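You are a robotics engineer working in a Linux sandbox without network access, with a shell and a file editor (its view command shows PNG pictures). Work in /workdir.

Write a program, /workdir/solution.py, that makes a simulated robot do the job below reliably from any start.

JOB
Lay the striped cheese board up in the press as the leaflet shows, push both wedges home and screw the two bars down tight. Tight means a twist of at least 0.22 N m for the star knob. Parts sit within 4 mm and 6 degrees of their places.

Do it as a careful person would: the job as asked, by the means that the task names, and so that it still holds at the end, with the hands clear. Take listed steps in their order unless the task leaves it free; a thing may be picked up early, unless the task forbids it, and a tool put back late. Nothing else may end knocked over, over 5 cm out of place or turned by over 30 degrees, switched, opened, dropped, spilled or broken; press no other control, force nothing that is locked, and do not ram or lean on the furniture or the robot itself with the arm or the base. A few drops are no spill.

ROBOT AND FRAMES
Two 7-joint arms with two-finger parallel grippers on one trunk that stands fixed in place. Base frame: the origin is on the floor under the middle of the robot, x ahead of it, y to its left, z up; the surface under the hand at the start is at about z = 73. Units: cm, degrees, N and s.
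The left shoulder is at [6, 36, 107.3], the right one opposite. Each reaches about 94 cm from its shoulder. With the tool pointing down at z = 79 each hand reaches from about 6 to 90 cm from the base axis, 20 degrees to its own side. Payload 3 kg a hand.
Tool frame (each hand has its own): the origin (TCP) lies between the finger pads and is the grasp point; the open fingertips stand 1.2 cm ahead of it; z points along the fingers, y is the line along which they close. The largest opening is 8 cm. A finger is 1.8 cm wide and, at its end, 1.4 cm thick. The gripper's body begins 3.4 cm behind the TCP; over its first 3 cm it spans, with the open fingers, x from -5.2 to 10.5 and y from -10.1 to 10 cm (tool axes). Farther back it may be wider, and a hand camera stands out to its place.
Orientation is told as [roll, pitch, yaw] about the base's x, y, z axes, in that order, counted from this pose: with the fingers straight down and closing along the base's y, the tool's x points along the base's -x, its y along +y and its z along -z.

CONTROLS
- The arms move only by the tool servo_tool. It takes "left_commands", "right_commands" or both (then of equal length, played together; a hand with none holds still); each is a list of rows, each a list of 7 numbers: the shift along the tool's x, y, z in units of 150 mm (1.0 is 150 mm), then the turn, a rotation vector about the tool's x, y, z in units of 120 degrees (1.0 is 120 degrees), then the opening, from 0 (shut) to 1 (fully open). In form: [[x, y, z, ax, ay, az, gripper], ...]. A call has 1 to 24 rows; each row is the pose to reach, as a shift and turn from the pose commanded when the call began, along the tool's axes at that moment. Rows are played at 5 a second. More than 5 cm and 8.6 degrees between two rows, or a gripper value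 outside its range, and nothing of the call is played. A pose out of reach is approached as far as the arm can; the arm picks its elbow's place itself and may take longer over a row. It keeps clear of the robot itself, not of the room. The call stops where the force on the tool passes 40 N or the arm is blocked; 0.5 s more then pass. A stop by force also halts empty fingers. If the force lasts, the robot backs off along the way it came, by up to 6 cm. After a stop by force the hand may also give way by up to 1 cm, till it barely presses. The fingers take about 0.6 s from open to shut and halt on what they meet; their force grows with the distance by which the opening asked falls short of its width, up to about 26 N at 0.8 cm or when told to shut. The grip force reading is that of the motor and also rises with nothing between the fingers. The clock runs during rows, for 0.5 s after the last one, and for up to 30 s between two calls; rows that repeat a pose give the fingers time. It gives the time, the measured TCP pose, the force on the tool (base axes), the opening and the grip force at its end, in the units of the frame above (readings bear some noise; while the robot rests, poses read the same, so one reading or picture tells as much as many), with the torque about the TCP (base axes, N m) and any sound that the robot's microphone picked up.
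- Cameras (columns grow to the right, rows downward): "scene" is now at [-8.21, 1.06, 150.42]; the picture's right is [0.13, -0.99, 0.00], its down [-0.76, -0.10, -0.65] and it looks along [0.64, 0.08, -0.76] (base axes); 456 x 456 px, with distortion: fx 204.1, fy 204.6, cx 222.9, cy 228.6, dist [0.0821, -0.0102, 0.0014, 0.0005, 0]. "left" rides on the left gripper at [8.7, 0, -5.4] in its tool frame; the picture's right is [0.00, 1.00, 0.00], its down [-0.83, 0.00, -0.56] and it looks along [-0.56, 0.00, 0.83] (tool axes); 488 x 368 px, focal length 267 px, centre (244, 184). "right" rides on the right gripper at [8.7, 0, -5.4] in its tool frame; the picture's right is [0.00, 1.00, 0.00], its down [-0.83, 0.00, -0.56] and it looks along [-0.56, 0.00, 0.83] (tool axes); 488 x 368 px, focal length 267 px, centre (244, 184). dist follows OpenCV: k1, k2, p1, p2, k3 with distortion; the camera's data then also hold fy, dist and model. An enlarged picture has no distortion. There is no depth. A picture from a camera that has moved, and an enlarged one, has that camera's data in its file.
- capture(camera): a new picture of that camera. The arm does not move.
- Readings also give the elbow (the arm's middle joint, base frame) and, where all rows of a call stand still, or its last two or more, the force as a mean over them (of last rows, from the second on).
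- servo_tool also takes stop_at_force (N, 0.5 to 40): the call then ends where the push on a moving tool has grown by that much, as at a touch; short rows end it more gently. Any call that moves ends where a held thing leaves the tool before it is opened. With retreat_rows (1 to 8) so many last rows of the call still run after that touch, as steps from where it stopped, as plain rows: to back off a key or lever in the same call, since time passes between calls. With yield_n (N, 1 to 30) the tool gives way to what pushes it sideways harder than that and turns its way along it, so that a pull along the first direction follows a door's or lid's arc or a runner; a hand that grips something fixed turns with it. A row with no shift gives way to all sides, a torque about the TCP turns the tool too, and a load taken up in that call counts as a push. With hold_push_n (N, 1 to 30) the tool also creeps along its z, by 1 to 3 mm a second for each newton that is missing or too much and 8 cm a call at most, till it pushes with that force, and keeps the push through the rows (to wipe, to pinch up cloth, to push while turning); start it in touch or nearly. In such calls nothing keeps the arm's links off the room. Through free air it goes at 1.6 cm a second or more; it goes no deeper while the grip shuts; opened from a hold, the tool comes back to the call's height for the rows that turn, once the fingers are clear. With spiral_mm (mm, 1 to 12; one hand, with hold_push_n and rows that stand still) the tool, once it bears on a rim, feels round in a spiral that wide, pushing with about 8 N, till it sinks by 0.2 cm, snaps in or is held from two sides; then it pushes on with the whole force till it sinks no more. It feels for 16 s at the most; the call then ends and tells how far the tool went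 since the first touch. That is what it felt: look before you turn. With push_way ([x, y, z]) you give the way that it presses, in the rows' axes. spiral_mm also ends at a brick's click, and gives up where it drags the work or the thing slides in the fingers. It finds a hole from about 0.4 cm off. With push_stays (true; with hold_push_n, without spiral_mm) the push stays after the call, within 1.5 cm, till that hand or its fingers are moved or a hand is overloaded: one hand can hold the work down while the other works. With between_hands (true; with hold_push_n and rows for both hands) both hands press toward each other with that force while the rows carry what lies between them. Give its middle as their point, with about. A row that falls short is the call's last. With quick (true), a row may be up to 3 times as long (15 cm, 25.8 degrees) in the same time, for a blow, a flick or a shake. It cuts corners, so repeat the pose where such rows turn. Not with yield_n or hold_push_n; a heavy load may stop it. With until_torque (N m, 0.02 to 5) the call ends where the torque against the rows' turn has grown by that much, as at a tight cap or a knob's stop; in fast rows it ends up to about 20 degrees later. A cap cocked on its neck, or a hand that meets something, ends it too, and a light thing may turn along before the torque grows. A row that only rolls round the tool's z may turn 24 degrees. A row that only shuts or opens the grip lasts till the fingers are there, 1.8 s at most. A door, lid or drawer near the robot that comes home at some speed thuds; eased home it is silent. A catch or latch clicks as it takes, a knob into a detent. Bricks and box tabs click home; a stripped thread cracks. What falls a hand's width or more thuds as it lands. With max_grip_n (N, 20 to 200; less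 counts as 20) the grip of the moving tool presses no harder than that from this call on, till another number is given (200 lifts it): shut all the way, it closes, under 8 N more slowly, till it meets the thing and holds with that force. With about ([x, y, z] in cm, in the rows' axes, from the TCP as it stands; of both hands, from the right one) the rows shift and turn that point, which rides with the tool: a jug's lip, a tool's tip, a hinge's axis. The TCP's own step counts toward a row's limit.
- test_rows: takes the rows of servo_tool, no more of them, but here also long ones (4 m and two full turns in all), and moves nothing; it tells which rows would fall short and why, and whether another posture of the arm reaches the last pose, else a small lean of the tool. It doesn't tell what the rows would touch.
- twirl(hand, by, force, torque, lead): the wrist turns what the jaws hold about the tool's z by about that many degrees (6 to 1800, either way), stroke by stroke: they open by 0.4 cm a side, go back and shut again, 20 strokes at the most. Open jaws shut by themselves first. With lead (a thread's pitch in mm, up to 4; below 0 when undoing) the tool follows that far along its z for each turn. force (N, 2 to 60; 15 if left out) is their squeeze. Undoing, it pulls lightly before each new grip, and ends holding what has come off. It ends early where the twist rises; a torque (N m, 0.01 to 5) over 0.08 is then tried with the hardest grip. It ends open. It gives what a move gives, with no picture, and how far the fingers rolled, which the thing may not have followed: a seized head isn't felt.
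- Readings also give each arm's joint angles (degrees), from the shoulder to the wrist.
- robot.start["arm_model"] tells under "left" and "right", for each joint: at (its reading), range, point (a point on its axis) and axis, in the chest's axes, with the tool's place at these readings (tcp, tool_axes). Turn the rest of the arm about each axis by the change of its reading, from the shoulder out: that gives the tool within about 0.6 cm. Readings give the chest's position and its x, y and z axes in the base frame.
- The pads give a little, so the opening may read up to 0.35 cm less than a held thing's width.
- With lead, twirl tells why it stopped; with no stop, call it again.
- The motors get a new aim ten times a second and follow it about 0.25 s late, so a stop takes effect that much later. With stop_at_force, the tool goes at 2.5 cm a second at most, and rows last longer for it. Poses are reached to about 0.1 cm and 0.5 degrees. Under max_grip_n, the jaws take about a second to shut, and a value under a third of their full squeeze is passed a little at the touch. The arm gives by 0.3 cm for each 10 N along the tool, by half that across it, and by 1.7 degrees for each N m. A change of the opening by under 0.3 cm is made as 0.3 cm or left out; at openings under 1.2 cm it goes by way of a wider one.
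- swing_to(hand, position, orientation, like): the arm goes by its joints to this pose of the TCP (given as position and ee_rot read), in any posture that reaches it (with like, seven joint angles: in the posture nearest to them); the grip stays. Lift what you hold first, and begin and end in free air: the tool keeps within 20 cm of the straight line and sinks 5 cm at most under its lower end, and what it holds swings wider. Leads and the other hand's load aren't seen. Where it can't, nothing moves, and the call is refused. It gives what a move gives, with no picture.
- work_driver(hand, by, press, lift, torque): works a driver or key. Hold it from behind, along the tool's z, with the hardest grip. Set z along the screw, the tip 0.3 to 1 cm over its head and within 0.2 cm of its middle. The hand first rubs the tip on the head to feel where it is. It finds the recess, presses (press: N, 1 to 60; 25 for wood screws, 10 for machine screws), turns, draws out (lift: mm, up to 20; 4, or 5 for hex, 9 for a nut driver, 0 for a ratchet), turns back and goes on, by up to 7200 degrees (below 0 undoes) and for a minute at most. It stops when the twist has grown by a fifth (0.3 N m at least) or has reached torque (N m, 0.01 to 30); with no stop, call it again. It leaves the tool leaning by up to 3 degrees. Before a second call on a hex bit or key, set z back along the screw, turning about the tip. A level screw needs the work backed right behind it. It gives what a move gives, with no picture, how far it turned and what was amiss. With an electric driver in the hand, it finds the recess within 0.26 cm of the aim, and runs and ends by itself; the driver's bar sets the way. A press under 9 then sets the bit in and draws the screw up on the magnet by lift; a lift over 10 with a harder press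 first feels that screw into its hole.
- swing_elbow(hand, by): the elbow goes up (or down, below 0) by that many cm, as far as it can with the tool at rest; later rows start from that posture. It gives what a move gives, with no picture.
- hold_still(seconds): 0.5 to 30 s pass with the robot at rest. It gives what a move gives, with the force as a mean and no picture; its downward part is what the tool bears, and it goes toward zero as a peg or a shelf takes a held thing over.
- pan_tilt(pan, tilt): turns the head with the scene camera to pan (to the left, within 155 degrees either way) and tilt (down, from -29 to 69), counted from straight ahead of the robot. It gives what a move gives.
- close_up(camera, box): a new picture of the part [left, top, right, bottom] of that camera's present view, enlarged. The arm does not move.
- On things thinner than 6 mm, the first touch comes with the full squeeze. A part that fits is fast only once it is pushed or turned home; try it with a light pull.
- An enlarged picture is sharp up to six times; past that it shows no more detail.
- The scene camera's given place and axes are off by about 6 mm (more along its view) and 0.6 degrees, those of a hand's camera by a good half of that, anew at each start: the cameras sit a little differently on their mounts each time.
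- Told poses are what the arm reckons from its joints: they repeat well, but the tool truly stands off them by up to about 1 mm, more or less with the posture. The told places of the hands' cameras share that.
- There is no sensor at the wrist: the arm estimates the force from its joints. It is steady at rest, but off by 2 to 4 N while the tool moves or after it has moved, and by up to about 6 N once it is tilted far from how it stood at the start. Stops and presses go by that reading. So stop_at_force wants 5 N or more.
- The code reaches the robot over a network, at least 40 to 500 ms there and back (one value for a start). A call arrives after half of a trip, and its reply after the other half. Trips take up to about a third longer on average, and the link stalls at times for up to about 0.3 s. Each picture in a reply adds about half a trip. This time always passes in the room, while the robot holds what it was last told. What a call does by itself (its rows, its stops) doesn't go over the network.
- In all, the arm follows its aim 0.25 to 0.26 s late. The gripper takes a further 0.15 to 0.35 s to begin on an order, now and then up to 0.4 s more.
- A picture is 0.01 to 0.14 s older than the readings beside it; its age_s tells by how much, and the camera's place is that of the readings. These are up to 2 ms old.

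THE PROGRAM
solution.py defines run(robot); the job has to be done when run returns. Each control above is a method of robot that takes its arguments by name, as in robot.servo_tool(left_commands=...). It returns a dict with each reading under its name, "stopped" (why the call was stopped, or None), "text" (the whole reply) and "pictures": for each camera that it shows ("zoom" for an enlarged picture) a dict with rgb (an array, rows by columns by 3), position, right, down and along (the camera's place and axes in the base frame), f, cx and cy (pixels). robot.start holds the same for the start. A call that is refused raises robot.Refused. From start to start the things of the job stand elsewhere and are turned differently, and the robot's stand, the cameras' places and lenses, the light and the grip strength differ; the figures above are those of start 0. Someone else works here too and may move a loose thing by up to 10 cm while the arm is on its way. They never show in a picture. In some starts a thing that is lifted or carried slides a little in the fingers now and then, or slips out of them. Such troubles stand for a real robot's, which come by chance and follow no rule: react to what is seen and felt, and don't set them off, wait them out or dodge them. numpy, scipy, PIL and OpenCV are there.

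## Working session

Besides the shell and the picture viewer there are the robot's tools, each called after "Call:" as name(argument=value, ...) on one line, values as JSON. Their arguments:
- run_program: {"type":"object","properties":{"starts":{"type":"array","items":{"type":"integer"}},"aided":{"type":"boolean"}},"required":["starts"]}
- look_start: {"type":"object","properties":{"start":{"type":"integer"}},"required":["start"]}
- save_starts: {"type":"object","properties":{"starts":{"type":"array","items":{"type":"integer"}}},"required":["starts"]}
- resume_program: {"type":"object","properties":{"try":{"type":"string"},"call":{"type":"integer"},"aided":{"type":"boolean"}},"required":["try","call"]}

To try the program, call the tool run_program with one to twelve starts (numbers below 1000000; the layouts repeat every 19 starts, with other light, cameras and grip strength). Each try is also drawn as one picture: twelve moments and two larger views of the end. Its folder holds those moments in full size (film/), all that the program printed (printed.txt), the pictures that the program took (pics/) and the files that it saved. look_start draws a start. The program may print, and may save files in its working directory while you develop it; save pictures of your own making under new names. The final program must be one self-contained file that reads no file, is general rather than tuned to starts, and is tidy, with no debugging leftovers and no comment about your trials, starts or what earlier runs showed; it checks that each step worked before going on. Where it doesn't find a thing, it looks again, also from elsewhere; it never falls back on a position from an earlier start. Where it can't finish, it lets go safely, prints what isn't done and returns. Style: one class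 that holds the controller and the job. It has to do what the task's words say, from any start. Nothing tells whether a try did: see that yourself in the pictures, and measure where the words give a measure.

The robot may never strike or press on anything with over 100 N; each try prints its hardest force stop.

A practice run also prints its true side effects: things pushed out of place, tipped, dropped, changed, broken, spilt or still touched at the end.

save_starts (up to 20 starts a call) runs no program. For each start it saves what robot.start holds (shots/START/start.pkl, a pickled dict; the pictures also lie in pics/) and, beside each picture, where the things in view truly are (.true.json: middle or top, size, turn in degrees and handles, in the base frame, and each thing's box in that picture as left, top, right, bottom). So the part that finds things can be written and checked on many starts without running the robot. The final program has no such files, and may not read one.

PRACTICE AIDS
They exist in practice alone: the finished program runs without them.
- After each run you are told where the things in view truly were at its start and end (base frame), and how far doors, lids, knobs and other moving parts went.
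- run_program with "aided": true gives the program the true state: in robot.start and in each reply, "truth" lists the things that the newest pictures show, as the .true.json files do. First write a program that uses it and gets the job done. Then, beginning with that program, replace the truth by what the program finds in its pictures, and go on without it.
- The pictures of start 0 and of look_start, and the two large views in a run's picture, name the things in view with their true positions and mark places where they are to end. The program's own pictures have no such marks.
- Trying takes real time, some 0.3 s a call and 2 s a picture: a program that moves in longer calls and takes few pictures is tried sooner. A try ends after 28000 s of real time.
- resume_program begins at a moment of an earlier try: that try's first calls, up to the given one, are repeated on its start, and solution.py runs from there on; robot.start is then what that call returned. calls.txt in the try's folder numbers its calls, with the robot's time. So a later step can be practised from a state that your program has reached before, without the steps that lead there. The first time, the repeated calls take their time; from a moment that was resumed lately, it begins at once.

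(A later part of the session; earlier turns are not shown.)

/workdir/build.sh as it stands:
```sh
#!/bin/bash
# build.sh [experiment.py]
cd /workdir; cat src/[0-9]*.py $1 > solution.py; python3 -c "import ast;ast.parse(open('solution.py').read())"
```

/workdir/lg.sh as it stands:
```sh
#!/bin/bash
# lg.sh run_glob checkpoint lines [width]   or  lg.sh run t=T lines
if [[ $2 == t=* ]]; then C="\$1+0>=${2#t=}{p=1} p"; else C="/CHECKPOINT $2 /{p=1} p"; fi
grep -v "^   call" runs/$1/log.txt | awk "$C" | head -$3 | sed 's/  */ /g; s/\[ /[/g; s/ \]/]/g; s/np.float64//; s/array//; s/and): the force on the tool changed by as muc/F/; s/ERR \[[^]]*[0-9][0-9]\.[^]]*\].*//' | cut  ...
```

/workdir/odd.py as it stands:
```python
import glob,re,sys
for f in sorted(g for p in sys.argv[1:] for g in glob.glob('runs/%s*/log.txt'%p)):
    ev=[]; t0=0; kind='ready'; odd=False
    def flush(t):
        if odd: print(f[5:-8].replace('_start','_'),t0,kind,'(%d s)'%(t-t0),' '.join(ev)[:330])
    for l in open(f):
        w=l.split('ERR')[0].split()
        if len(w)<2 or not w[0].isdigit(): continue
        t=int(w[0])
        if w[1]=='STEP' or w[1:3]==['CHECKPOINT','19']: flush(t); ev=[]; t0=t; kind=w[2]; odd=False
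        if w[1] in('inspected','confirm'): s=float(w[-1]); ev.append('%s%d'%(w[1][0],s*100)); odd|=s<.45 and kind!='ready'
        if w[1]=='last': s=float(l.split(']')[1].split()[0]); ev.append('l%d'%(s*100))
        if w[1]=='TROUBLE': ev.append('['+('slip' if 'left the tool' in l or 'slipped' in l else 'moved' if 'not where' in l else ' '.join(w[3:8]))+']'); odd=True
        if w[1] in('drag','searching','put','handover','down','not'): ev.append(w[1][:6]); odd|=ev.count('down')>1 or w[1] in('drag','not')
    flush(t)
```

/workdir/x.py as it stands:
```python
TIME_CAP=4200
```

```bash
cd /workdir && ./lg.sh 037_start134 t=953 60 150; echo; ./lg.sh 037_start140 t=878 62 150
```

```text
953 press right [66.32 6.23 76.86] 0.01 0.69
953 confirm bar [0.03 -0.02 -0.1] [-0.73 0.08 -0.14] 0.65 
953 CHECKPOINT 14 call 617
953 STEP bar [-8.22 0. 3.4]
953 joints [-15. -31. -7.] [31. 40. 16.]
964 inspected bar [46.33 13.9 75.05] [0.31 0.95 0.05] [-0.16 0. 0.99] 0.83 
969 last look left [0.05 0.01 -0.] 0.75 cost 2.28 rot [0.0, 2.5, -108.2] grip [-2.7 0. 0.72]
975 closed 2.61 2.6 [0.03 -0.05 0.02]
977 load 2.61 [0.49] [0.16 0.05 -0.21] [0. 0.29 -0.] 
977 joints [-6. 22. 26.] [-9. -30. -13.]
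979 load 2.61 [0.57] [0. -0.03 0.04] [-0. 0.26 -0.03] 
982 load 2.61 [0.57] [0. 0.02 0.04] [0. 0.12 0.04] 
982 aim left [0.03 -0.02 0.] 0.03 0.76 True
989 down 3.07 [-0.03 -0.05] [1.7 1.5 -1.4] nd): the force on the tool changed by as much
989 load 2.61 [0.56] [-0. -0.02 0.01] [-0. 0.19 -0.08] 
990 joints [-2. 28. 30.] [-9. -30. -13.]
992 load 2.61 [0.59] [0. 0.01 0.01] [0. 0.1 0.02] 
994 load 2.61 [0.59] [0. 0.02 0.01] [0. -0.04 0.05] 
994 aim left [0.02 -0. -0.] 0.05 0.76 True
1001 down 3.05 [0.05 -0.05] [-0.3 1.3 -1.5] nd): the force on the tool changed by as much
1001 load 2.61 [0.57] [0. 0. 0.01] [0. 0.03 -0.03] 
1002 joints [-2. 28. 29.] [-9. -30. -13.]
1004 load 2.61 [0.6] [-0. -0.01 -0.01] [-0. 0. 0.02] 
1007 load 2.61 [0.59] [-0. 0.01 -0.] [0. 0.07 0.01] 
1007 aim left [-0.02 -0.01 0.] 0.08 0.74 True
1014 down 3.05 [0.01 0.06] [-0.1 0.6 -0.4] nd): the force on the tool changed by as much
1014 load 2.61 [0.56] [-0. -0.02 -0.01] [-0. -0.03 -0.06] 
1015 joints [-1. 28. 29.] [-9. -30. -13.]
1016 load 2.61 [0.6] [0. 0.01 0.01] [0. -0.02 -0.01] 
1019 load 2.61 [0.59] [-0. 0.01 -0.01] [0. 0.07 -0.02] 
1019 aim left [-0. -0. -0.] 0.08 0.75 True
1026 down 3.06 [-0.04 -0.08] [0.2 1.7 -1.5] nd): the force on the tool changed by as much
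1026 load 2.61 [0.59] [-0. -0. -0.] [-0. -0.04 0.] 
1027 joints [-1. 28. 28.] [-9. -30. -13.]
1027 put aside [62. 36. 75.4] [0. -0. 1.] ((-59.999999999999986), ([-0.87, -0.5 , 0.]))
1031 load 2.61 [0.6] [0. -0. 0.01] [0. -0.11 0.04] 
1038 joints [-19. 27. 15.] [-9. -30. -13.]
1044 inspected bar [62.09 35.82 75.4] [-0.5 0.86 0.] [-0.01 -0.01 1.] 0.85 
1047 last look left [0.03 -0.02 0.] 0.74 cost 0.05 rot [0.0, 0.1, -59.6] grip [-6.2 0. 0.72]
1054 closed 2.55 2.6 [0.07 -0.05 0.05]
1056 load 2.55 [0.78] [0.02 0.02 0.01] [0. 0.01 0.22] 
1056 joints [-21. 27. 14.] [-9. -30. -13.]
1060 load 2.55 [0.74] [-0.03 -0.01 0.01] [0. -0.07 0.02] 
1062 load 2.55 [0.74] [0.04 -0.01 -0.01] [0. 0.09 -0.01] 
1062 aim left [-0.01 0.02 -0.] 0.24 0.58 True
1072 down -0.01 [-0.01 -0.05] [1.3 0.6 -1.2] F
1072 load 2.55 [0.74] [-0.05 0.02 -0.] [0. 0.06 -0.02] 
1082 press left [66.31 6.24 76.86] -0.0 0.67
1082 confirm bar [0.08 -0.01 0.06] [-0.64 -0.04 -0.08] 0.71 
1082 CHECKPOINT 15 call 710
1082 STEP knob [8.22 12.27 5.75]
1082 joints [18. 26. 19.] [-9. -30. -13.]
1093 inspected knob [83.69 47.91 75.31] [0.98 0.22 0.] [-0. 0. 1.] 0.78 
1096 last look left [0. 0.01 0.] 0.7 cost 2.14 rot [0.0, -0.1, 12.6] grip [0. 0. 0.7]
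1102 closed 3.45 3.56 [0.01 0.07 -0.03]
1105 load 3.45 [0.68] [-0.01 0. -0.03] [0. -0.47 -0.] 
1105 joints [-11. 67. 4.] [-9. -30. -13.]
1109 load 3.45 [0.74] [-0.02 0.02 -0.01] [0. -0.02 0.01] 
1109 aim left [-0.01 -0.04 0.] -0.04 0.61 True
1114 down 0.27 [0.04 -0.] [0.3 1. -0.9] nd): the force on the tool changed by as much

878 press right [66.36 6.17 76.96] -0.02 0.75
878 confirm wedge [0.01 0.03 -0.02] [0. -0. -0.1] 0.73 
878 CHECKPOINT 12 call 589
878 STEP wedge [-3.3 -9.8 2.3]
878 joints [-17. -30. -5.] [34. 39. 12.]
886 inspected wedge [92.65 -27.03 76.59] [0.49 -0.87 0.] [-0. 0. 1.] 0.88 
893 last look right [0.01 -0.03 -0.] 0.82 cost 15.63 rot [-27.7, 10.6, 113.9] grip [-0.28 0. 1.59]
899 closed 3.8 3.6 [-0.12 -0.06 -0.05]
901 load 3.62 [0.26] [0.65 0. -0.77] [-0. 22.87 0.01] 
901 joints [-17. -30. -5.] [-6. 69. 18.]
906 load 3.55 [0.51] [-0.15 0.01 0.06] [-0.01 30.22 0.01] 
906 aim right [0.03 0.07 0.] -0.09 0.71 True
911 down 1.07 [-0.01 -0.03] [-0.6 -1.4 2.8] F
912 joints [-17. -30. -5.] [-7. 39. 35.]
913 load 3.55 [0.5] [0.01 0.01 -0.] [-0. -0.37 0.01] 
913 aim right [-0.02 -0.04 -0.] -0.23 0.54 True
918 down 1.05 [0.02 -0.06] [-1.4 0.8 3.7] F
919 joints [-17. -30. -5.] [-7. 39. 35.]
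920 load 3.55 [0.43] [-0. 0.01 0.01] [-0. -0.1 0.01] 
920 aim right [0. 0.03 0.] -0.23 0.48 True
925 down 1.08 [-0. -0.01] [-1.4 -0.6 4.2] F
926 joints [-17. -30. -5.] [-7. 39. 35.]
927 load 3.55 [0.51] [-0.01 -0. -0.02] [-0. -0.1 0.01] 
927 aim right [-0.01 -0.02 0.] -0.2 0.5 True
932 down 1.04 [-0.04 -0.1] [-1.3 -0.2 3.3] F
933 joints [-17. -30. -5.] [-7. 39. 35.]
933 put aside [60. -24. 76.28] [-0. -0. 1.] ((60.0), ([15.28, -8.85, 0.]))
936 load 3.55 [0.56] [-0.01 0. 0.03] [-0. 0.02 0.01] 
943 joints [-17. -30. -5.] [-27. 26. 35.]
948 inspected wedge [59.28 -25.11 75.43] [-0.07 -0.13 -0.99] [-0.47 -0.87 0.14] 0.86 
954 inspected wedge [59.26 -25.11 75.47] [-0.07 -0.13 -0.99] [-0.47 -0.87 0.14] 0.86 
960 last look right [0. -0.04 -0.] 0.79 cost 15.85 rot [-0.4, -27.0, 62.0] grip [0.34 0. 0.76]
966 closed 3.6 3.6 [-0.02 -0.02 0.01]
968 load 3.6 [0.75] [-0.02 0. 0.04] [-0. -0.35 0.] 
968 joints [-17. -30. -5.] [-41. 39. 43.]
968 put aside [66. -32. 76.53] [-0. -0. 1.] ((90.0), ([-55.35, 0. , 0.]))
973 load 3.6 [0.73] [0.02 0.01 0.01] [-0. -0.12 0.02] 
980 joints [-17. -30. -5.] [23. 45. -4.]
989 inspected wedge [66.01 -32.09 76.59] [0. -1. -0.] [-0. -0. 1.] 0.81 
994 last look right [0.01 0.01 -0.] 0.84 cost 2.28 rot [-0.2, 23.8, 90.2] grip [-0.55 0. 1.5]
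1000 closed 3.6 3.6 [0.01 -0.03 -0.01]
1002 load 3.6 [0.75] [-0. 0. 0.] [-0. -0.19 0.] 
1002 joints [-17. -30. -5.] [8. 34. 1.]
1005 load 3.6 [0.73] [-0.02 0. -0.01] [-0. 0.09 0.] 
1005 aim right [0.01 0.03 0.] -0.1 0.74 True
1011 down 0.28 [-0.06 0.01] [-2.5 -0.7 -0.6] hand): the force on the tool changed by as mu
1013 started [-0.11 0.03 -1.74] [-7.1 -4.8 9.3] None
1025 wedge 20 [0.08 0.02 -0.08] [-6.3 -4.8 20.1]
1027 wedge 30 [0.09 0.02 -0.08] [-10.2 -7.2 29.9]
1036 press right [66.36 6.17 76.96] -0.03 0.73
1036 confirm wedge [-0.02 0.07 0.02] [0. 0. -0.23] 0.73 
1036 CHECKPOINT 13 call 691
1036 STEP bar [8.22 0. 3.4]
1036 joints [-17. -30. -5.] [37. 39. 7.]
1046 inspected bar [52.97 36.23 75.44] [0. -1. -0.] [-0.01 -0. 1.] 0.8 
1050 last look left [0.01 -0. 0.] 0.73 cost 0.13 rot [-0.2, -0.1, -90.0] grip [-6.2 0. 0.72]
1056 closed 2.58 2.6 [0. -0.05 0.07]
1058 load 2.58 [0.75] [-0. 0.01 0.01] [-0. 0.35 0.01] 
1058 joints [-14. 20. 5.] [1. -33. -23.]
1062 load 2.58 [0.73] [-0.02 0.03 0.02] [0. 0.01 0.08] 
1066 load 2.58 [0.61] [0.03 -0.03 0.46] [0. 3.91 -0.08] 
1066 aim left [-0.03 0.04 0.] -0.03 0.63 True
```

```bash
cd /workdir && ./build.sh x.py
```

```text
(no output)
```

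Call:
run_program(starts=[142,143,145,146,147,148,149,154])

```text
start 142: the program ran to its end; ended at 2244 s after 948 calls; force stops 0; side effects: none; picture: runs/038_start142/film.png
truly, at the start (base frame, cm): brown hardwood strip middle [68.5, 23.8, 75.3], turned -91.0 degrees; cream hardwood strip middle [68.8, -20.6, 75.3], turned -89.0 degrees; red hardwood strip middle [69.1, 33.0, 75.3], turned -90.0 degrees; cream hardwood strip middle [68.5, 28.4, 75.3], turned -91.0 degrees; orange hardwood strip middle [68.8, -11.4, 75.3], turned -89.0 degrees; brown hardwood strip middle [69.1, -25.2, 75.3], turned -90.0 degrees; orange hardwood strip middle [68.5, 42.2, 75.3], turned -91.0 degrees; cream hardwood strip middle [68.8, -16.0, 75.3], turned -89.0 degrees; red hardwood strip middle [63.1, -31.2, 75.3], turned -79.0 degrees; cream hardwood strip middle [46.2, 36.0, 74.1], turned 6.0 degrees; brown hardwood strip middle [68.8, 37.6, 75.3], turned -89.0 degrees; oak wedge middle [83.7, -23.4, 76.5], turned -78.0 degrees; oak wedge middle [85.1, -31.2, 76.5], turned 168.0 degrees; clamping bar middle [53.0, 36.2, 75.4], turned -90.0 degrees; clamping bar middle [43.2, -15.8, 74.7], turned 107.0 degrees; star knob middle [83.3, 49.3, 75.3], turned -45.0 degrees
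truly, at the end (base frame, cm): brown hardwood strip middle [66.1, -1.0, 78.0], turned -90.0 degrees; cream hardwood strip middle [66.0, 3.6, 78.0], turned -90.0 degrees; red hardwood strip middle [66.0, 13.0, 78.0], turned -90.0 degrees; cream hardwood strip middle [66.0, 14.4, 78.0], turned -90.0 degrees; orange hardwood strip middle [66.0, 5.4, 78.0], turned -90.0 degrees; brown hardwood strip middle [66.1, 7.6, 78.0], turned -90.0 degrees; orange hardwood strip middle [66.0, 9.8, 78.0], turned -90.0 degrees; cream hardwood strip middle [66.1, 11.6, 78.0], turned -90.0 degrees; red hardwood strip middle [66.1, 2.2, 78.0], turned -90.0 degrees; cream hardwood strip middle [66.0, 0.8, 78.0], turned 90.0 degrees; brown hardwood strip middle [66.0, 16.2, 78.0], turned -90.0 degrees; oak wedge middle [62.8, -3.6, 79.2], turned -90.0 degrees; oak wedge middle [69.4, -3.6, 79.2], turned -90.0 degrees; clamping bar middle [74.2, 6.1, 80.3], turned -90.0 degrees; clamping bar middle [57.8, 6.1, 80.3], turned 90.0 degrees; star knob middle [74.3, 18.3, 82.6], turned 144.0 degrees
Trying again: the fingers find no room round the knob

start 143: the program ran to its end; ended at 2268 s after 938 calls; force stops 0; side effects: none; picture: runs/038_start143/film.png
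truly, at the start (base frame, cm): brown hardwood strip middle [68.5, 13.8, 75.3], turned -91.0 degrees; cream hardwood strip middle [68.8, -30.6, 75.3], turned -89.0 degrees; red hardwood strip middle [69.1, 23.0, 75.3], turned -90.0 degrees; cream hardwood strip middle [68.5, 18.4, 75.3], turned -91.0 degrees; orange hardwood strip middle [68.8, -21.4, 75.3], turned -89.0 degrees; brown hardwood strip middle [69.1, -35.2, 75.3], turned -90.0 degrees; orange hardwood strip middle [68.5, 32.2, 75.3], turned -91.0 degrees; cream hardwood strip middle [68.8, -26.0, 75.3], turned -89.0 degrees; red hardwood strip middle [69.1, -39.8, 75.3], turned -90.0 degrees; cream hardwood strip middle [68.5, 36.8, 75.3], turned -91.0 degrees; brown hardwood strip middle [68.8, 27.6, 75.3], turned -89.0 degrees; oak wedge middle [91.9, -35.9, 76.5], turned -119.0 degrees; oak wedge middle [86.3, -42.2, 76.5], turned 12.0 degrees; clamping bar middle [43.8, 22.0, 74.9], turned 70.0 degrees; clamping bar middle [46.0, -16.2, 74.2], turned -87.0 degrees; star knob middle [91.8, 27.7, 75.3], turned 151.0 degrees
truly, at the end (base frame, cm): brown hardwood strip middle [66.2, -10.8, 78.0], turned -90.0 degrees; cream hardwood strip middle [66.3, -6.2, 78.0], turned -90.0 degrees; red hardwood strip middle [66.2, 3.2, 78.0], turned -90.0 degrees; cream hardwood strip middle [66.3, 4.6, 78.0], turned -90.0 degrees; orange hardwood strip middle [66.2, -4.4, 78.0], turned -90.0 degrees; brown hardwood strip middle [66.2, -2.2, 78.0], turned -90.0 degrees; orange hardwood strip middle [66.3, 0.0, 78.0], turned -90.0 degrees; cream hardwood strip middle [66.2, 1.8, 78.0], turned -90.0 degrees; red hardwood strip middle [66.2, -7.6, 78.0], turned -90.0 degrees; cream hardwood strip middle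 [66.3, -9.0, 78.0], turned -90.0 degrees; brown hardwood strip middle [66.2, 6.4, 78.0], turned -90.0 degrees; oak wedge middle [62.9, -13.6, 79.2], turned -90.0 degrees; oak wedge middle [69.5, -13.5, 79.2], turned -90.0 degrees; clamping bar middle [74.4, -3.9, 80.3], turned 90.0 degrees; clamping bar middle [57.9, -3.7, 80.3], turned -90.0 degrees; star knob middle [58.0, -15.9, 82.6], turned -120.0 degrees
Trying again: the orange is not where it was

start 145: the program ran to its end; ended at 2340 s after 1093 calls; force stops 2, the hardest at 40 N; side effects: none; picture: runs/038_start145/film.png
truly, at the start (base frame, cm): brown hardwood strip middle [68.5, 23.8, 75.3], turned -91.0 degrees; cream hardwood strip middle [68.8, -20.6, 75.3], turned -89.0 degrees; red hardwood strip middle [69.1, 33.0, 75.3], turned -90.0 degrees; cream hardwood strip middle [50.1, 39.4, 75.3], turned 152.0 degrees; orange hardwood strip middle [68.8, -11.4, 75.3], turned -89.0 degrees; brown hardwood strip middle [55.3, -27.3, 75.3], turned -180.0 degrees; orange hardwood strip middle [68.5, 42.2, 75.3], turned -91.0 degrees; cream hardwood strip middle [68.8, -16.0, 75.3], turned -89.0 degrees; red hardwood strip middle [69.1, -29.8, 75.3], turned -90.0 degrees; cream hardwood strip middle [68.5, 46.8, 75.3], turned -91.0 degrees; brown hardwood strip middle [68.8, 37.6, 75.3], turned -89.0 degrees; oak wedge middle [85.2, -29.2, 76.5], turned -117.0 degrees; oak wedge middle [93.4, -27.1, 76.5], turned 136.0 degrees; clamping bar middle [43.1, 13.6, 75.0], turned -126.0 degrees; clamping bar middle [43.3, -18.8, 74.2], turned 100.0 degrees; star knob middle [91.8, 46.2, 75.3], turned 158.0 degrees
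truly, at the end (base frame, cm): brown hardwood strip middle [66.2, -0.9, 78.0], turned -90.0 degrees; cream hardwood strip middle [66.2, 11.7, 78.0], turned -90.0 degrees; red hardwood strip middle [66.3, 13.1, 78.0], turned -90.0 degrees; cream hardwood strip middle [66.2, 14.5, 78.0], turned -90.0 degrees; orange hardwood strip middle [66.1, 5.5, 78.0], turned -90.0 degrees; brown hardwood strip middle [66.2, 7.7, 78.0], turned 90.0 degrees; orange hardwood strip middle [66.2, 9.9, 78.0], turned -90.0 degrees; cream hardwood strip middle [66.2, 3.7, 78.0], turned -90.0 degrees; red hardwood strip middle [66.1, 2.3, 78.0], turned -90.0 degrees; cream hardwood strip middle [66.3, 0.9, 78.0], turned -90.0 degrees; brown hardwood strip middle [66.3, 16.3, 78.0], turned -90.0 degrees; oak wedge middle [69.5, -3.6, 79.2], turned -90.0 degrees; oak wedge middle [62.9, -3.5, 79.2], turned -90.0 degrees; clamping bar middle [74.4, 6.3, 80.3], turned -91.0 degrees; clamping bar middle [57.9, 6.3, 80.3], turned 90.0 degrees; star knob middle [58.0, -6.0, 82.6], turned -120.0 degrees
Trying again: stopped in row 5 (right hand): the held thing left the tool; the commanded pose is now the measured one
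Trying again: stopped in row 7 (right hand): the held thing left the tool; the commanded pose is now the measured one
Trying again: the wedge slipped out

start 146: the program ran to its end; ended at 2434 s after 1067 calls; force stops 1, the hardest at 40 N; side effects: none; picture: runs/038_start146/film.png
truly, at the start (base frame, cm): brown hardwood strip middle [63.1, 16.9, 75.3], turned -80.0 degrees; cream hardwood strip middle [68.8, -30.6, 75.3], turned -89.0 degrees; red hardwood strip middle [69.1, 23.0, 75.3], turned -90.0 degrees; cream hardwood strip middle [46.0, 18.3, 73.7], turned 89.0 degrees; orange hardwood strip middle [68.8, -21.4, 75.3], turned -89.0 degrees; brown hardwood strip middle [69.1, -35.2, 75.3], turned -90.0 degrees; orange hardwood strip middle [68.5, 32.2, 75.3], turned -91.0 degrees; cream hardwood strip middle [68.8, -26.0, 75.3], turned -89.0 degrees; red hardwood strip middle [69.1, -39.8, 75.3], turned -90.0 degrees; cream hardwood strip middle [68.5, 36.8, 75.3], turned -91.0 degrees; brown hardwood strip middle [70.3, 26.7, 75.3], turned 93.0 degrees; oak wedge middle [82.7, -44.7, 76.5], turned -102.0 degrees; oak wedge middle [86.1, -32.5, 76.5], turned -7.0 degrees; clamping bar middle [43.1, 12.5, 74.2], turned -89.0 degrees; clamping bar middle [46.0, -23.1, 74.2], turned 91.0 degrees; star knob middle [88.3, 39.5, 75.3], turned -57.0 degrees
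truly, at the end (base frame, cm): brown hardwood strip middle [66.0, 6.3, 78.0], turned 91.0 degrees; cream hardwood strip middle [66.1, 1.7, 78.0], turned -89.0 degrees; red hardwood strip middle [66.2, -7.7, 78.0], turned 91.0 degrees; cream hardwood strip middle [66.2, -9.1, 78.0], turned 91.0 degrees; orange hardwood strip middle [66.1, -4.5, 78.0], turned -89.0 degrees; brown hardwood strip middle [66.1, -2.3, 78.0], turned -89.0 degrees; orange hardwood strip middle [66.1, -0.1, 78.0], turned -89.0 degrees; cream hardwood strip middle [66.1, 4.5, 78.0], turned -89.0 degrees; red hardwood strip middle [66.1, 3.1, 78.0], turned -89.0 degrees; cream hardwood strip middle [66.3, -6.3, 78.0], turned -89.0 degrees; brown hardwood strip middle [66.3, -10.9, 78.0], turned 91.0 degrees; oak wedge middle [69.6, -13.5, 79.2], turned -90.0 degrees; oak wedge middle [63.0, -13.6, 79.2], turned -89.0 degrees; clamping bar middle [57.9, -3.8, 80.3], turned -90.0 degrees; clamping bar middle [74.3, -3.7, 80.3], turned 90.0 degrees; star knob middle [74.5, -15.9, 82.6], turned -63.0 degrees
Trying again: the cream is not where it was

start 147: the program ran to its end; ended at 2406 s after 994 calls; force stops 0; side effects: none; picture: runs/038_start147/film.png
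truly, at the start (base frame, cm): brown hardwood strip middle [68.5, 23.8, 75.3], turned -91.0 degrees; cream hardwood strip middle [68.8, -20.6, 75.3], turned -89.0 degrees; red hardwood strip middle [44.0, 38.7, 73.7], turned 158.0 degrees; cream hardwood strip middle [68.5, 28.4, 75.3], turned -91.0 degrees; orange hardwood strip middle [68.8, -11.4, 75.3], turned -89.0 degrees; brown hardwood strip middle [69.1, -25.2, 75.3], turned -90.0 degrees; orange hardwood strip middle [68.5, 42.2, 75.3], turned -91.0 degrees; cream hardwood strip middle [68.8, -16.0, 75.3], turned -89.0 degrees; red hardwood strip middle [70.9, -33.4, 75.3], turned 69.0 degrees; cream hardwood strip middle [68.5, 46.8, 75.3], turned -91.0 degrees; brown hardwood strip middle [68.8, 37.6, 75.3], turned -89.0 degrees; oak wedge middle [92.5, -21.8, 76.5], turned 93.0 degrees; oak wedge middle [86.3, -30.3, 76.5], turned -136.0 degrees; clamping bar middle [53.0, 36.2, 75.4], turned -90.0 degrees; clamping bar middle [53.0, -23.8, 75.4], turned -90.0 degrees; star knob middle [91.1, 47.5, 75.3], turned -8.0 degrees
truly, at the end (base frame, cm): brown hardwood strip middle [66.1, -0.9, 78.0], turned -90.0 degrees; cream hardwood strip middle [66.2, 3.7, 78.0], turned -90.0 degrees; red hardwood strip middle [66.1, 2.3, 78.0], turned -90.0 degrees; cream hardwood strip middle [66.2, 14.5, 78.0], turned -90.0 degrees; orange hardwood strip middle [66.1, 5.5, 78.0], turned -90.0 degrees; brown hardwood strip middle [66.1, 7.7, 78.0], turned -90.0 degrees; orange hardwood strip middle [66.2, 9.9, 78.0], turned -90.0 degrees; cream hardwood strip middle [66.1, 11.7, 78.0], turned -90.0 degrees; red hardwood strip middle [66.1, 13.1, 78.0], turned 90.0 degrees; cream hardwood strip middle [66.2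, 0.9, 78.0], turned -90.0 degrees; brown hardwood strip middle [66.1, 16.3, 78.0], turned -90.0 degrees; oak wedge middle [62.9, -3.6, 79.2], turned -90.0 degrees; oak wedge middle [69.5, -3.6, 79.2], turned -91.0 degrees; clamping bar middle [74.3, 6.2, 80.3], turned -90.0 degrees; clamping bar middle [58.0, 6.3, 80.3], turned -90.0 degrees; star knob middle [58.0, -6.0, 82.6], turned -1.0 degrees

start 148: the program ran to its end; ended at 2520 s after 1076 calls; force stops 0; side effects: none; picture: runs/038_start148/film.png
truly, at the start (base frame, cm): brown hardwood strip middle [68.5, 18.8, 75.3], turned -91.0 degrees; cream hardwood strip middle [68.8, -25.6, 75.3], turned -89.0 degrees; red hardwood strip middle [69.1, 28.0, 75.3], turned -90.0 degrees; cream hardwood strip middle [44.5, 28.4, 74.7], turned -159.0 degrees; orange hardwood strip middle [68.8, -16.4, 75.3], turned -89.0 degrees; brown hardwood strip middle [69.1, -30.2, 75.3], turned -90.0 degrees; orange hardwood strip middle [68.5, 37.2, 75.3], turned -91.0 degrees; cream hardwood strip middle [68.8, -21.0, 75.3], turned -89.0 degrees; red hardwood strip middle [69.1, -34.8, 75.3], turned -90.0 degrees; cream hardwood strip middle [68.5, 41.8, 75.3], turned -91.0 degrees; brown hardwood strip middle [68.8, 32.6, 75.3], turned -89.0 degrees; oak wedge middle [89.7, -30.6, 76.5], turned -99.0 degrees; oak wedge middle [84.4, -41.8, 76.5], turned -140.0 degrees; clamping bar middle [44.0, 0.6, 74.3], turned 95.0 degrees; clamping bar middle [53.0, -28.8, 75.4], turned -90.0 degrees; star knob middle [94.0, 32.9, 75.3], turned -147.0 degrees
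truly, at the end (base frame, cm): brown hardwood strip middle [66.1, -5.9, 78.0], turned -90.0 degrees; cream hardwood strip middle [66.1, 6.7, 78.0], turned -90.0 degrees; red hardwood strip middle [66.2, 8.1, 78.0], turned -90.0 degrees; cream hardwood strip middle [66.1, -4.1, 78.0], turned 90.0 degrees; orange hardwood strip middle [66.0, 0.5, 78.0], turned -90.0 degrees; brown hardwood strip middle [66.1, 2.7, 78.0], turned -90.0 degrees; orange hardwood strip middle [66.1, 4.9, 78.0], turned -90.0 degrees; cream hardwood strip middle [66.1, 9.5, 78.0], turned -90.0 degrees; red hardwood strip middle [66.2, -2.7, 78.0], turned -90.0 degrees; cream hardwood strip middle [66.2, -1.3, 78.0], turned -90.0 degrees; brown hardwood strip middle [66.1, 11.3, 78.0], turned -90.0 degrees; oak wedge middle [69.4, -8.5, 79.2], turned -90.0 degrees; oak wedge middle [62.8, -8.5, 79.2], turned -90.0 degrees; clamping bar middle [57.8, 1.2, 80.3], turned 90.0 degrees; clamping bar middle [74.2, 1.2, 80.3], turned -90.0 degrees; star knob middle [58.0, 13.5, 82.6], turned -95.0 degrees
Trying again: stopped in row 5 (right hand): the held thing left the tool; the commanded pose is now the measured one
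Trying again: the cream slipped out
Trying again: the right arm falls short

start 149: the program ran to its end; ended at 2187 s after 957 calls; force stops 0; side effects: none; picture: runs/038_start149/film.png
truly, at the start (base frame, cm): brown hardwood strip middle [68.5, 23.8, 75.3], turned -91.0 degrees; cream hardwood strip middle [68.8, -20.6, 75.3], turned -89.0 degrees; red hardwood strip middle [69.1, 33.0, 75.3], turned -90.0 degrees; cream hardwood strip middle [68.5, 28.4, 75.3], turned -91.0 degrees; orange hardwood strip middle [68.8, -11.4, 75.3], turned -89.0 degrees; brown hardwood strip middle [69.1, -25.2, 75.3], turned -90.0 degrees; orange hardwood strip middle [68.5, 42.2, 75.3], turned -91.0 degrees; cream hardwood strip middle [68.8, -16.0, 75.3], turned -89.0 degrees; red hardwood strip middle [69.1, -29.8, 75.3], turned -90.0 degrees; cream hardwood strip middle [68.5, 46.8, 75.3], turned -91.0 degrees; brown hardwood strip middle [68.8, 37.6, 75.3], turned -89.0 degrees; oak wedge middle [84.5, -24.7, 76.5], turned 91.0 degrees; oak wedge middle [79.5, -33.9, 76.5], turned 98.0 degrees; clamping bar middle [49.3, 27.7, 75.4], turned -84.0 degrees; clamping bar middle [47.0, -9.3, 75.1], turned -106.0 degrees; star knob middle [84.3, 46.2, 75.3], turned -90.0 degrees
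truly, at the end (base frame, cm): brown hardwood strip middle [66.2, -0.9, 78.0], turned -90.0 degrees; cream hardwood strip middle [66.1, 3.7, 78.0], turned -90.0 degrees; red hardwood strip middle [66.1, 13.1, 78.0], turned -90.0 degrees; cream hardwood strip middle [66.1, 14.5, 78.0], turned -90.0 degrees; orange hardwood strip middle [66.1, 5.5, 78.0], turned -90.0 degrees; brown hardwood strip middle [66.2, 7.7, 78.0], turned -90.0 degrees; orange hardwood strip middle [66.1, 9.9, 78.0], turned -90.0 degrees; cream hardwood strip middle [66.2, 11.7, 78.0], turned -90.0 degrees; red hardwood strip middle [66.1, 2.3, 78.0], turned -90.0 degrees; cream hardwood strip middle [66.2, 0.9, 78.0], turned -90.0 degrees; brown hardwood strip middle [66.1, 16.3, 78.0], turned -90.0 degrees; oak wedge middle [62.9, -3.5, 79.2], turned -89.0 degrees; oak wedge middle [69.5, -3.5, 79.2], turned -89.0 degrees; clamping bar middle [74.2, 6.2, 80.3], turned -90.0 degrees; clamping bar middle [57.8, 6.3, 80.3], turned -90.0 degrees; star knob middle [74.3, 18.5, 82.6], turned -141.0 degrees

start 154: the program ran to its end; ended at 2107 s after 972 calls; force stops 0; side effects: none; picture: runs/038_start154/film.png
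truly, at the start (base frame, cm): brown hardwood strip middle [68.5, 13.8, 75.3], turned -91.0 degrees; cream hardwood strip middle [68.8, -30.6, 75.3], turned -89.0 degrees; red hardwood strip middle [44.8, 23.0, 74.8], turned -154.0 degrees; cream hardwood strip middle [68.5, 18.4, 75.3], turned -91.0 degrees; orange hardwood strip middle [46.2, -5.7, 74.9], turned -20.0 degrees; brown hardwood strip middle [69.1, -35.2, 75.3], turned -90.0 degrees; orange hardwood strip middle [68.5, 32.2, 75.3], turned -91.0 degrees; cream hardwood strip middle [68.8, -26.0, 75.3], turned -89.0 degrees; red hardwood strip middle [69.1, -39.8, 75.3], turned -90.0 degrees; cream hardwood strip middle [68.5, 36.8, 75.3], turned -91.0 degrees; brown hardwood strip middle [67.5, 24.7, 75.3], turned 77.0 degrees; oak wedge middle [78.7, -53.0, 74.2], turned -96.0 degrees; oak wedge middle [87.1, -42.7, 76.5], turned 108.0 degrees; clamping bar middle [53.0, 26.2, 75.4], turned -90.0 degrees; clamping bar middle [53.0, -33.8, 75.4], turned -90.0 degrees; star knob middle [83.0, 39.2, 75.3], turned 72.0 degrees
truly, at the end (base frame, cm): brown hardwood strip middle [66.3, -10.9, 78.0], turned -90.0 degrees; cream hardwood strip middle [66.2, 1.7, 78.0], turned -90.0 degrees; red hardwood strip middle [66.2, 3.1, 78.0], turned 90.0 degrees; cream hardwood strip middle [66.2, 4.5, 78.0], turned -90.0 degrees; orange hardwood strip middle [66.2, -4.5, 78.0], turned 90.0 degrees; brown hardwood strip middle [66.2, -2.3, 78.0], turned -90.0 degrees; orange hardwood strip middle [66.1, -0.1, 78.0], turned -90.0 degrees; cream hardwood strip middle [66.2, -9.1, 78.0], turned -90.0 degrees; red hardwood strip middle [66.2, -7.7, 78.0], turned -90.0 degrees; cream hardwood strip middle [66.3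, -6.3, 78.0], turned -90.0 degrees; brown hardwood strip middle [66.2, 6.3, 78.0], turned 90.0 degrees; oak wedge middle [62.9, -13.6, 79.2], turned -90.0 degrees; oak wedge middle [69.5, -13.6, 79.2], turned -90.0 degrees; clamping bar middle [57.9, -3.8, 80.3], turned -90.0 degrees; clamping bar middle [74.3, -3.8, 80.3], turned -90.0 degrees; star knob middle [58.0, 8.4, 82.6], turned -97.0 degrees
```

```bash
cd /workdir; cp -r src src_038; python3 odd.py 038 | cut -c1-300; for r in 145 146; do grep -B2 -A1 "passed its limit" runs/038_start$r/log.txt | cut -c1-190; done; grep -B7 -A6 "falls short" runs/038_start148/log.txt | cut -c1-220
```

```text
038_142 301 red (61 s) i76 l78 down down c75
038_142 1604 knob (259 s) i71 l61 [fingers find no room round] i72 l75 put i80 l70 down down c73
038_143 440 orange (97 s) i77 l2 [moved] i6 search i76 l74 down c67
038_145 219 cream (60 s) i80 l79 down down c73
038_145 436 brown (93 s) i76 l76 [slip] search i73 l76 down c68
038_145 838 wedge (192 s) i85 l69 put i71 l82 [slip] search i76 l81 [slip] search i76 l81 down c73
038_145 1323 knob (233 s) i68 l59 put i67 l67 down down c57
038_145 1756 knob (206 s) i76 l74 put i68 l69 down c43 i65
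038_146 254 cream (72 s) i63 l8 [moved] i76 i54 l71 down c71
038_146 717 cream (228 s) i78 drag search i81 drag search i76 drag search i80 l72 handov down c45
038_148 375 cream (102 s) i75 l73 [slip] search i74 l71 down c70
038_148 653 cream (100 s) i79 l77 [slip] search i78 l77 down c73
038_148 1157 bar (139 s) i68 l79 handov down [right arm falls short] search i71 c68
038_149 1716 19 (461 s) i85 i81 i82 i81 i81 not i73 i81 i75 i80 not
038_154 1375 knob (183 s) i79 l68 down down c64
258 down 0.04 [-0.01 -0.06] [-0.9  2.2  1.1] and): the force on the tool changed by as muc
258 load 1.32 [0.69] [-0.04  0.01  0.02] [-0.   -0.41 -0.01] 
   call 189 {'stops so far': '1, the hardest at 40 N', 'stopped in row 1 (left hand)': 'the force on the tool passed its limit at 40 N (the readings are from after the stop); the commanded p
   call 190 {'stops so far': '1, the hardest at 40 N'} None
--
   call 856 {'stops so far': '1, the hardest at 40 N'} None
   call 857 {'stops so far': '1, the hardest at 40 N'} None
   call 858 {'stops so far': '2, the hardest at 40 N', 'stopped in row 1 (right hand)': 'the force on the tool passed its limit at 40 N (the readings are from after the stop); the commanded 
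1582 closed 3.43 3.56 [ 0.09 -0.    0.16]
724 drag cream [-1.  0.  0.] 0.82 8.0 (np.float64(-215.99999999999997), array([ 0., -0.,  0.]))
   call 453 {'stopped in row 18 (left hand)': "the force on the tool changed by as much as was asked; the commanded pose now lies on the row's line, as far a"} stopped in row 18 (left hand):
   call 454 {'stops so far': '1, the hardest at 40 N', 'stopped in row 19 (left hand)': 'the force on the tool passed its limit at 40 N (the readings are from after the stop); the commanded 
742 dragged [-3.86  0.   -1.42] -0.05 [-0.8 -0.9  0.8] stopped in row 19 (left hand): the force on the tool passed its limit at 40 N (the readings are from after the stop); the commanded pos
   call 455 {'stops so far': '1, the hardest at 40 N'} None
1223 load 2.56 [0.64] [-0.02  0.02  0.01] [0.   0.03 0.02] 
1223 aim right [ 0.01  0.02 -0.  ] -0.06 0.74 True
   call 701 {'stopped in row 20 (right hand)': "the force on the tool changed by as much as was asked; the commanded pose now lies on the row's line, as far a"} stopped in row 20 (right hand): the force on the tool chang
1234 down -0.03 [ 0.01 -0.02] [-2.   0.6  4.1] hand): the force on the tool changed by as mu
1234 load 2.56 [0.58] [0.04 0.01 0.02] [ 0.   -0.05 -0.04] 
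   call 706 {'1.47 times; it has an f, cx and cy of its own': ''} None
   call 707 {'right hand out of reach, approached as far as the arm can': 'row 5 (row 5: joint 1 at its end (1 is at the shoulder); short by 2.1 cm and 0.0 degrees)'} None
1245 TROUBLE the right arm falls short
1245 straighten left [-84.6, -54.3, 55.9, 149.6, 44.4, 74.3, -58.8]
1248 straightened [-29.7, -30.3, 7.1, 153.2, 4.4, 57.0, -25.9] None
1248 straighten right [163.8, -79.8, -89.2, 89.8, -79.8, 91.1, 73.8]
1256 straightened [-29.6, -30.2, 7.0, 153.1, 4.2, 57.1, -25.9] None
1256 joints [-30. -30.   7.] [-30. -30.   7.]
1256 searching bar left
```

```bash
cd /workdir && for f in runs/0[23]*/log.txt; do grep -H -A1 "passed its limit" $f | grep -v "call " | cut -c1-110; done | grep -v "^--" | tail -30
```

```text
runs/026_start3/log.txt-2590 TRUTH 21:12:22 [('knob', [61.8, -8.8, 82.6], 1.0, 0, {'foot_top_z': [81.5, 83.8]}
runs/029_start31/log.txt-1311 TROUBLE the fingers find no room round the knob
runs/030_start31/log.txt:up [91.49, 46.18, 77.84] [-0.6, 44.7, -171.6] F [-1.9, -1.4, 0.7] T [0.06, 0.06, 0.11
runs/030_start31/log.txt-up [91.51, 46.16, 78.11] [-0.5, 44.7, -171.7] F [-1.0, -2.0, 0.8] T [0.06, 0.21, 0.06
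runs/033_start118/log.txt:781 dragged [-2.71 -1.59  0.13] 0.1 [ 0.3 -1.1 -0.3] stopped in row 21 (right hand):
runs/036_start129/log.txt-338 closed 1.36 1.4 [ 0.01  0.   -0.08]
runs/037_start135/log.txt-291 closed 1.35 1.4 [-0.02  0.05 -0.05]
runs/038_start145/log.txt-1582 closed 3.43 3.56 [ 0.09 -0.    0.16]
runs/038_start146/log.txt:742 dragged [-3.86  0.   -1.42] -0.05 [-0.8 -0.9  0.8] stopped in row 19 (left hand)
```

```bash
cd /workdir && ./lg.sh 038_start149 t=1716 70 150 | grep -v straight; echo; ./lg.sh 038_start148 t=1157 26 130
```

```text
1716 press right [66.29 6.25 76.87] 0.08 0.68
1716 confirm knob [-0.04 0.08 0.08] [0. 0. 18.] 0.72 
1716 CHECKPOINT 19 call 777
1732 inspected knob [74.3 18.4 82.67] [0.94 0.35 0.] [-0. -0. 1.] 0.85 
1766 twirl 194.0 [8.08 12.1 6.58] 26.9 the twist at the wrist rose to the torque asked for
1771 wrung -0.14 [0.39 0.53 0.46]
1788 inspected knob [74.44 -5.95 82.69] [0.95 0.32 -0.] [0. -0. 1.] 0.81 
1815 twirl 113.0 [8.09 -12.19 6.55] 13.1 the twist at the wrist rose to the torque asked for
1820 wrung 0.03 [0.38 0.43 0.47]
1833 inspected knob [57.92 18.4 82.68] [0.95 0.32 0.] [0. -0. 1.] 0.82 
1867 twirl 214.0 [-8.32 12.13 6.47] 41.8 the twist at the wrist rose to the torque asked for
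1872 wrung 0.11 [0.43 0.26 0.32]
1887 inspected knob [58.06 -5.97 82.69] [0.95 0.31 0.] [-0. -0. 1.] 0.81 
1913 twirl 149.0 [-8.32 -12.23 6.5] 6.1 the twist at the wrist rose to the torque asked for
1918 wrung -0.02 [0.21 0.45 0.46]
1934 inspected knob [74.32 18.39 82.58] [0.97 0.23 0.] [-0. 0. 1.] 0.81 
1954 twirl 0.0 [8.01 12.17 6.5] 25.2 the twist at the wrist rose to the torque asked for
1965 not wrung 0.18 [0.32 0.13 0.23 0.23 0.26 0.09 0.19 0.29]
1981 twirl 64.0 [8.04 12.13 6.51] 43.8 the twist at the wrist rose to the torque asked for
1986 wrung 0.09 [0.45 0.2 0.33]
2004 inspected knob [74.39 -5.92 82.63] [0.89 0.45 0.] [-0. 0. 1.] 0.73 
2026 twirl 17.0 [8.07 -12.2 6.47] 3.7 the twist at the wrist rose to the torque asked for
2031 wrung 0.04 [0.53 0.51 0.27]
2047 inspected knob [57.85 18.4 82.53] [0.99 0.14 0.] [-0. -0. 1.] 0.81 
2069 twirl 2.0 [-8.47 12.18 6.6] 31.3 the twist at the wrist rose to the torque asked for
2074 wrung -0.11 [0.42 0.43 0.59]
2087 inspected knob [58. -5.98 82.59] [0.89 0.45 0.] [-0. -0. 1.] 0.75 
2109 twirl 0.0 [-8.33 -12.24 6.53] 15.1 the twist at the wrist rose to the torque asked for
2114 wrung -0.03 [0.36 0.51 0.54]
2128 inspected knob [74.23 18.41 82.55] [0.98 0.19 0.] [-0. 0. 1.] 0.8 
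2149 twirl 8.0 [7.99 12.08 6.55] 41.4 the twist at the wrist rose to the torque asked for
2159 not wrung 0.17 [0.18 0.2 0.08 0.29 0.22 0.15 -0.09 0.39]
2172 twirl 17.0 [7.96 12.11 6.55] 51.5 the twist at the wrist rose to the torque asked for
2177 wrung 0.02 [0.22 0.36 0.38]

1157 press right [66.32 1.26 76.91] -0.01 0.66
1157 confirm bar [-0. 0.03 -0.04] [-0.6 0.11 0.06] 0.76 
1157 CHECKPOINT 14 call 665
1157 STEP bar [-8.22 0. 3.4]
1157 joints [-4. -32. -18.] [54. 33. -16.]
1168 inspected bar [44.04 0.62 74.32] [0.1 -1. -0.] [-1. -0.1 -0.02] 0.68 
1174 last look left [-0.01 0.03 -0.] 0.79 cost 30.25 rot [0.0, 0.1, -84.1] grip [-6.2 0. 1.37]
1180 closed 2.35 2.4 [0.05 0. -0.01]
1182 load 2.35 [0.65] [-0.01 -0.02 0.03] [-0. -0.2 0.06] 
1182 joints [14. 23. 21.] [23. -40. -43.]
1189 load 2.35 [0.65] [0.04 0.01 0.41] [-0. 3.56 0.07] 
1202 handover 2.56 2.6 [44.8, -2.3, 2.0] [-1.9 -0.8 0.8] [1.1 -0.4 -1.3]
1214 load 2.56 [0.63] [0.04 0.02 0.02] [0. -0.07 -0.13] 
1214 joints [-85. -54. 56.] [124. -30. -86.]
1220 load 2.56 [0.56] [-0.02 -0.02 0.01] [0. 0.04 -0.18] 
1223 load 2.56 [0.64] [-0.02 0.02 0.01] [0. 0.03 0.02] 
1223 aim right [0.01 0.02 -0.] -0.06 0.74 True
1234 down -0.03 [0.01 -0.02] [-2. 0.6 4.1] hand): the force on the tool changed by as mu
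1234 load 2.56 [0.58] [0.04 0.01 0.02] [0. -0.05 -0.04] 
1245 TROUBLE the right arm falls short
1245 straighten left [-84.6, -54.3, 55.9, 149.6, 44.4, 74.3, -58.8]
1248 straightened [-29.7, -30.3, 7.1, 153.2, 4.4, 57.0, -25.9] None
1248 straighten right [163.8, -79.8, -89.2, 89.8, -79.8, 91.1, 73.8]
1256 straightened [-29.6, -30.2, 7.0, 153.1, 4.2, 57.1, -25.9] None
1256 joints [-30. -30. 7.] [-30. -30. 7.]
1256 searching bar left
```

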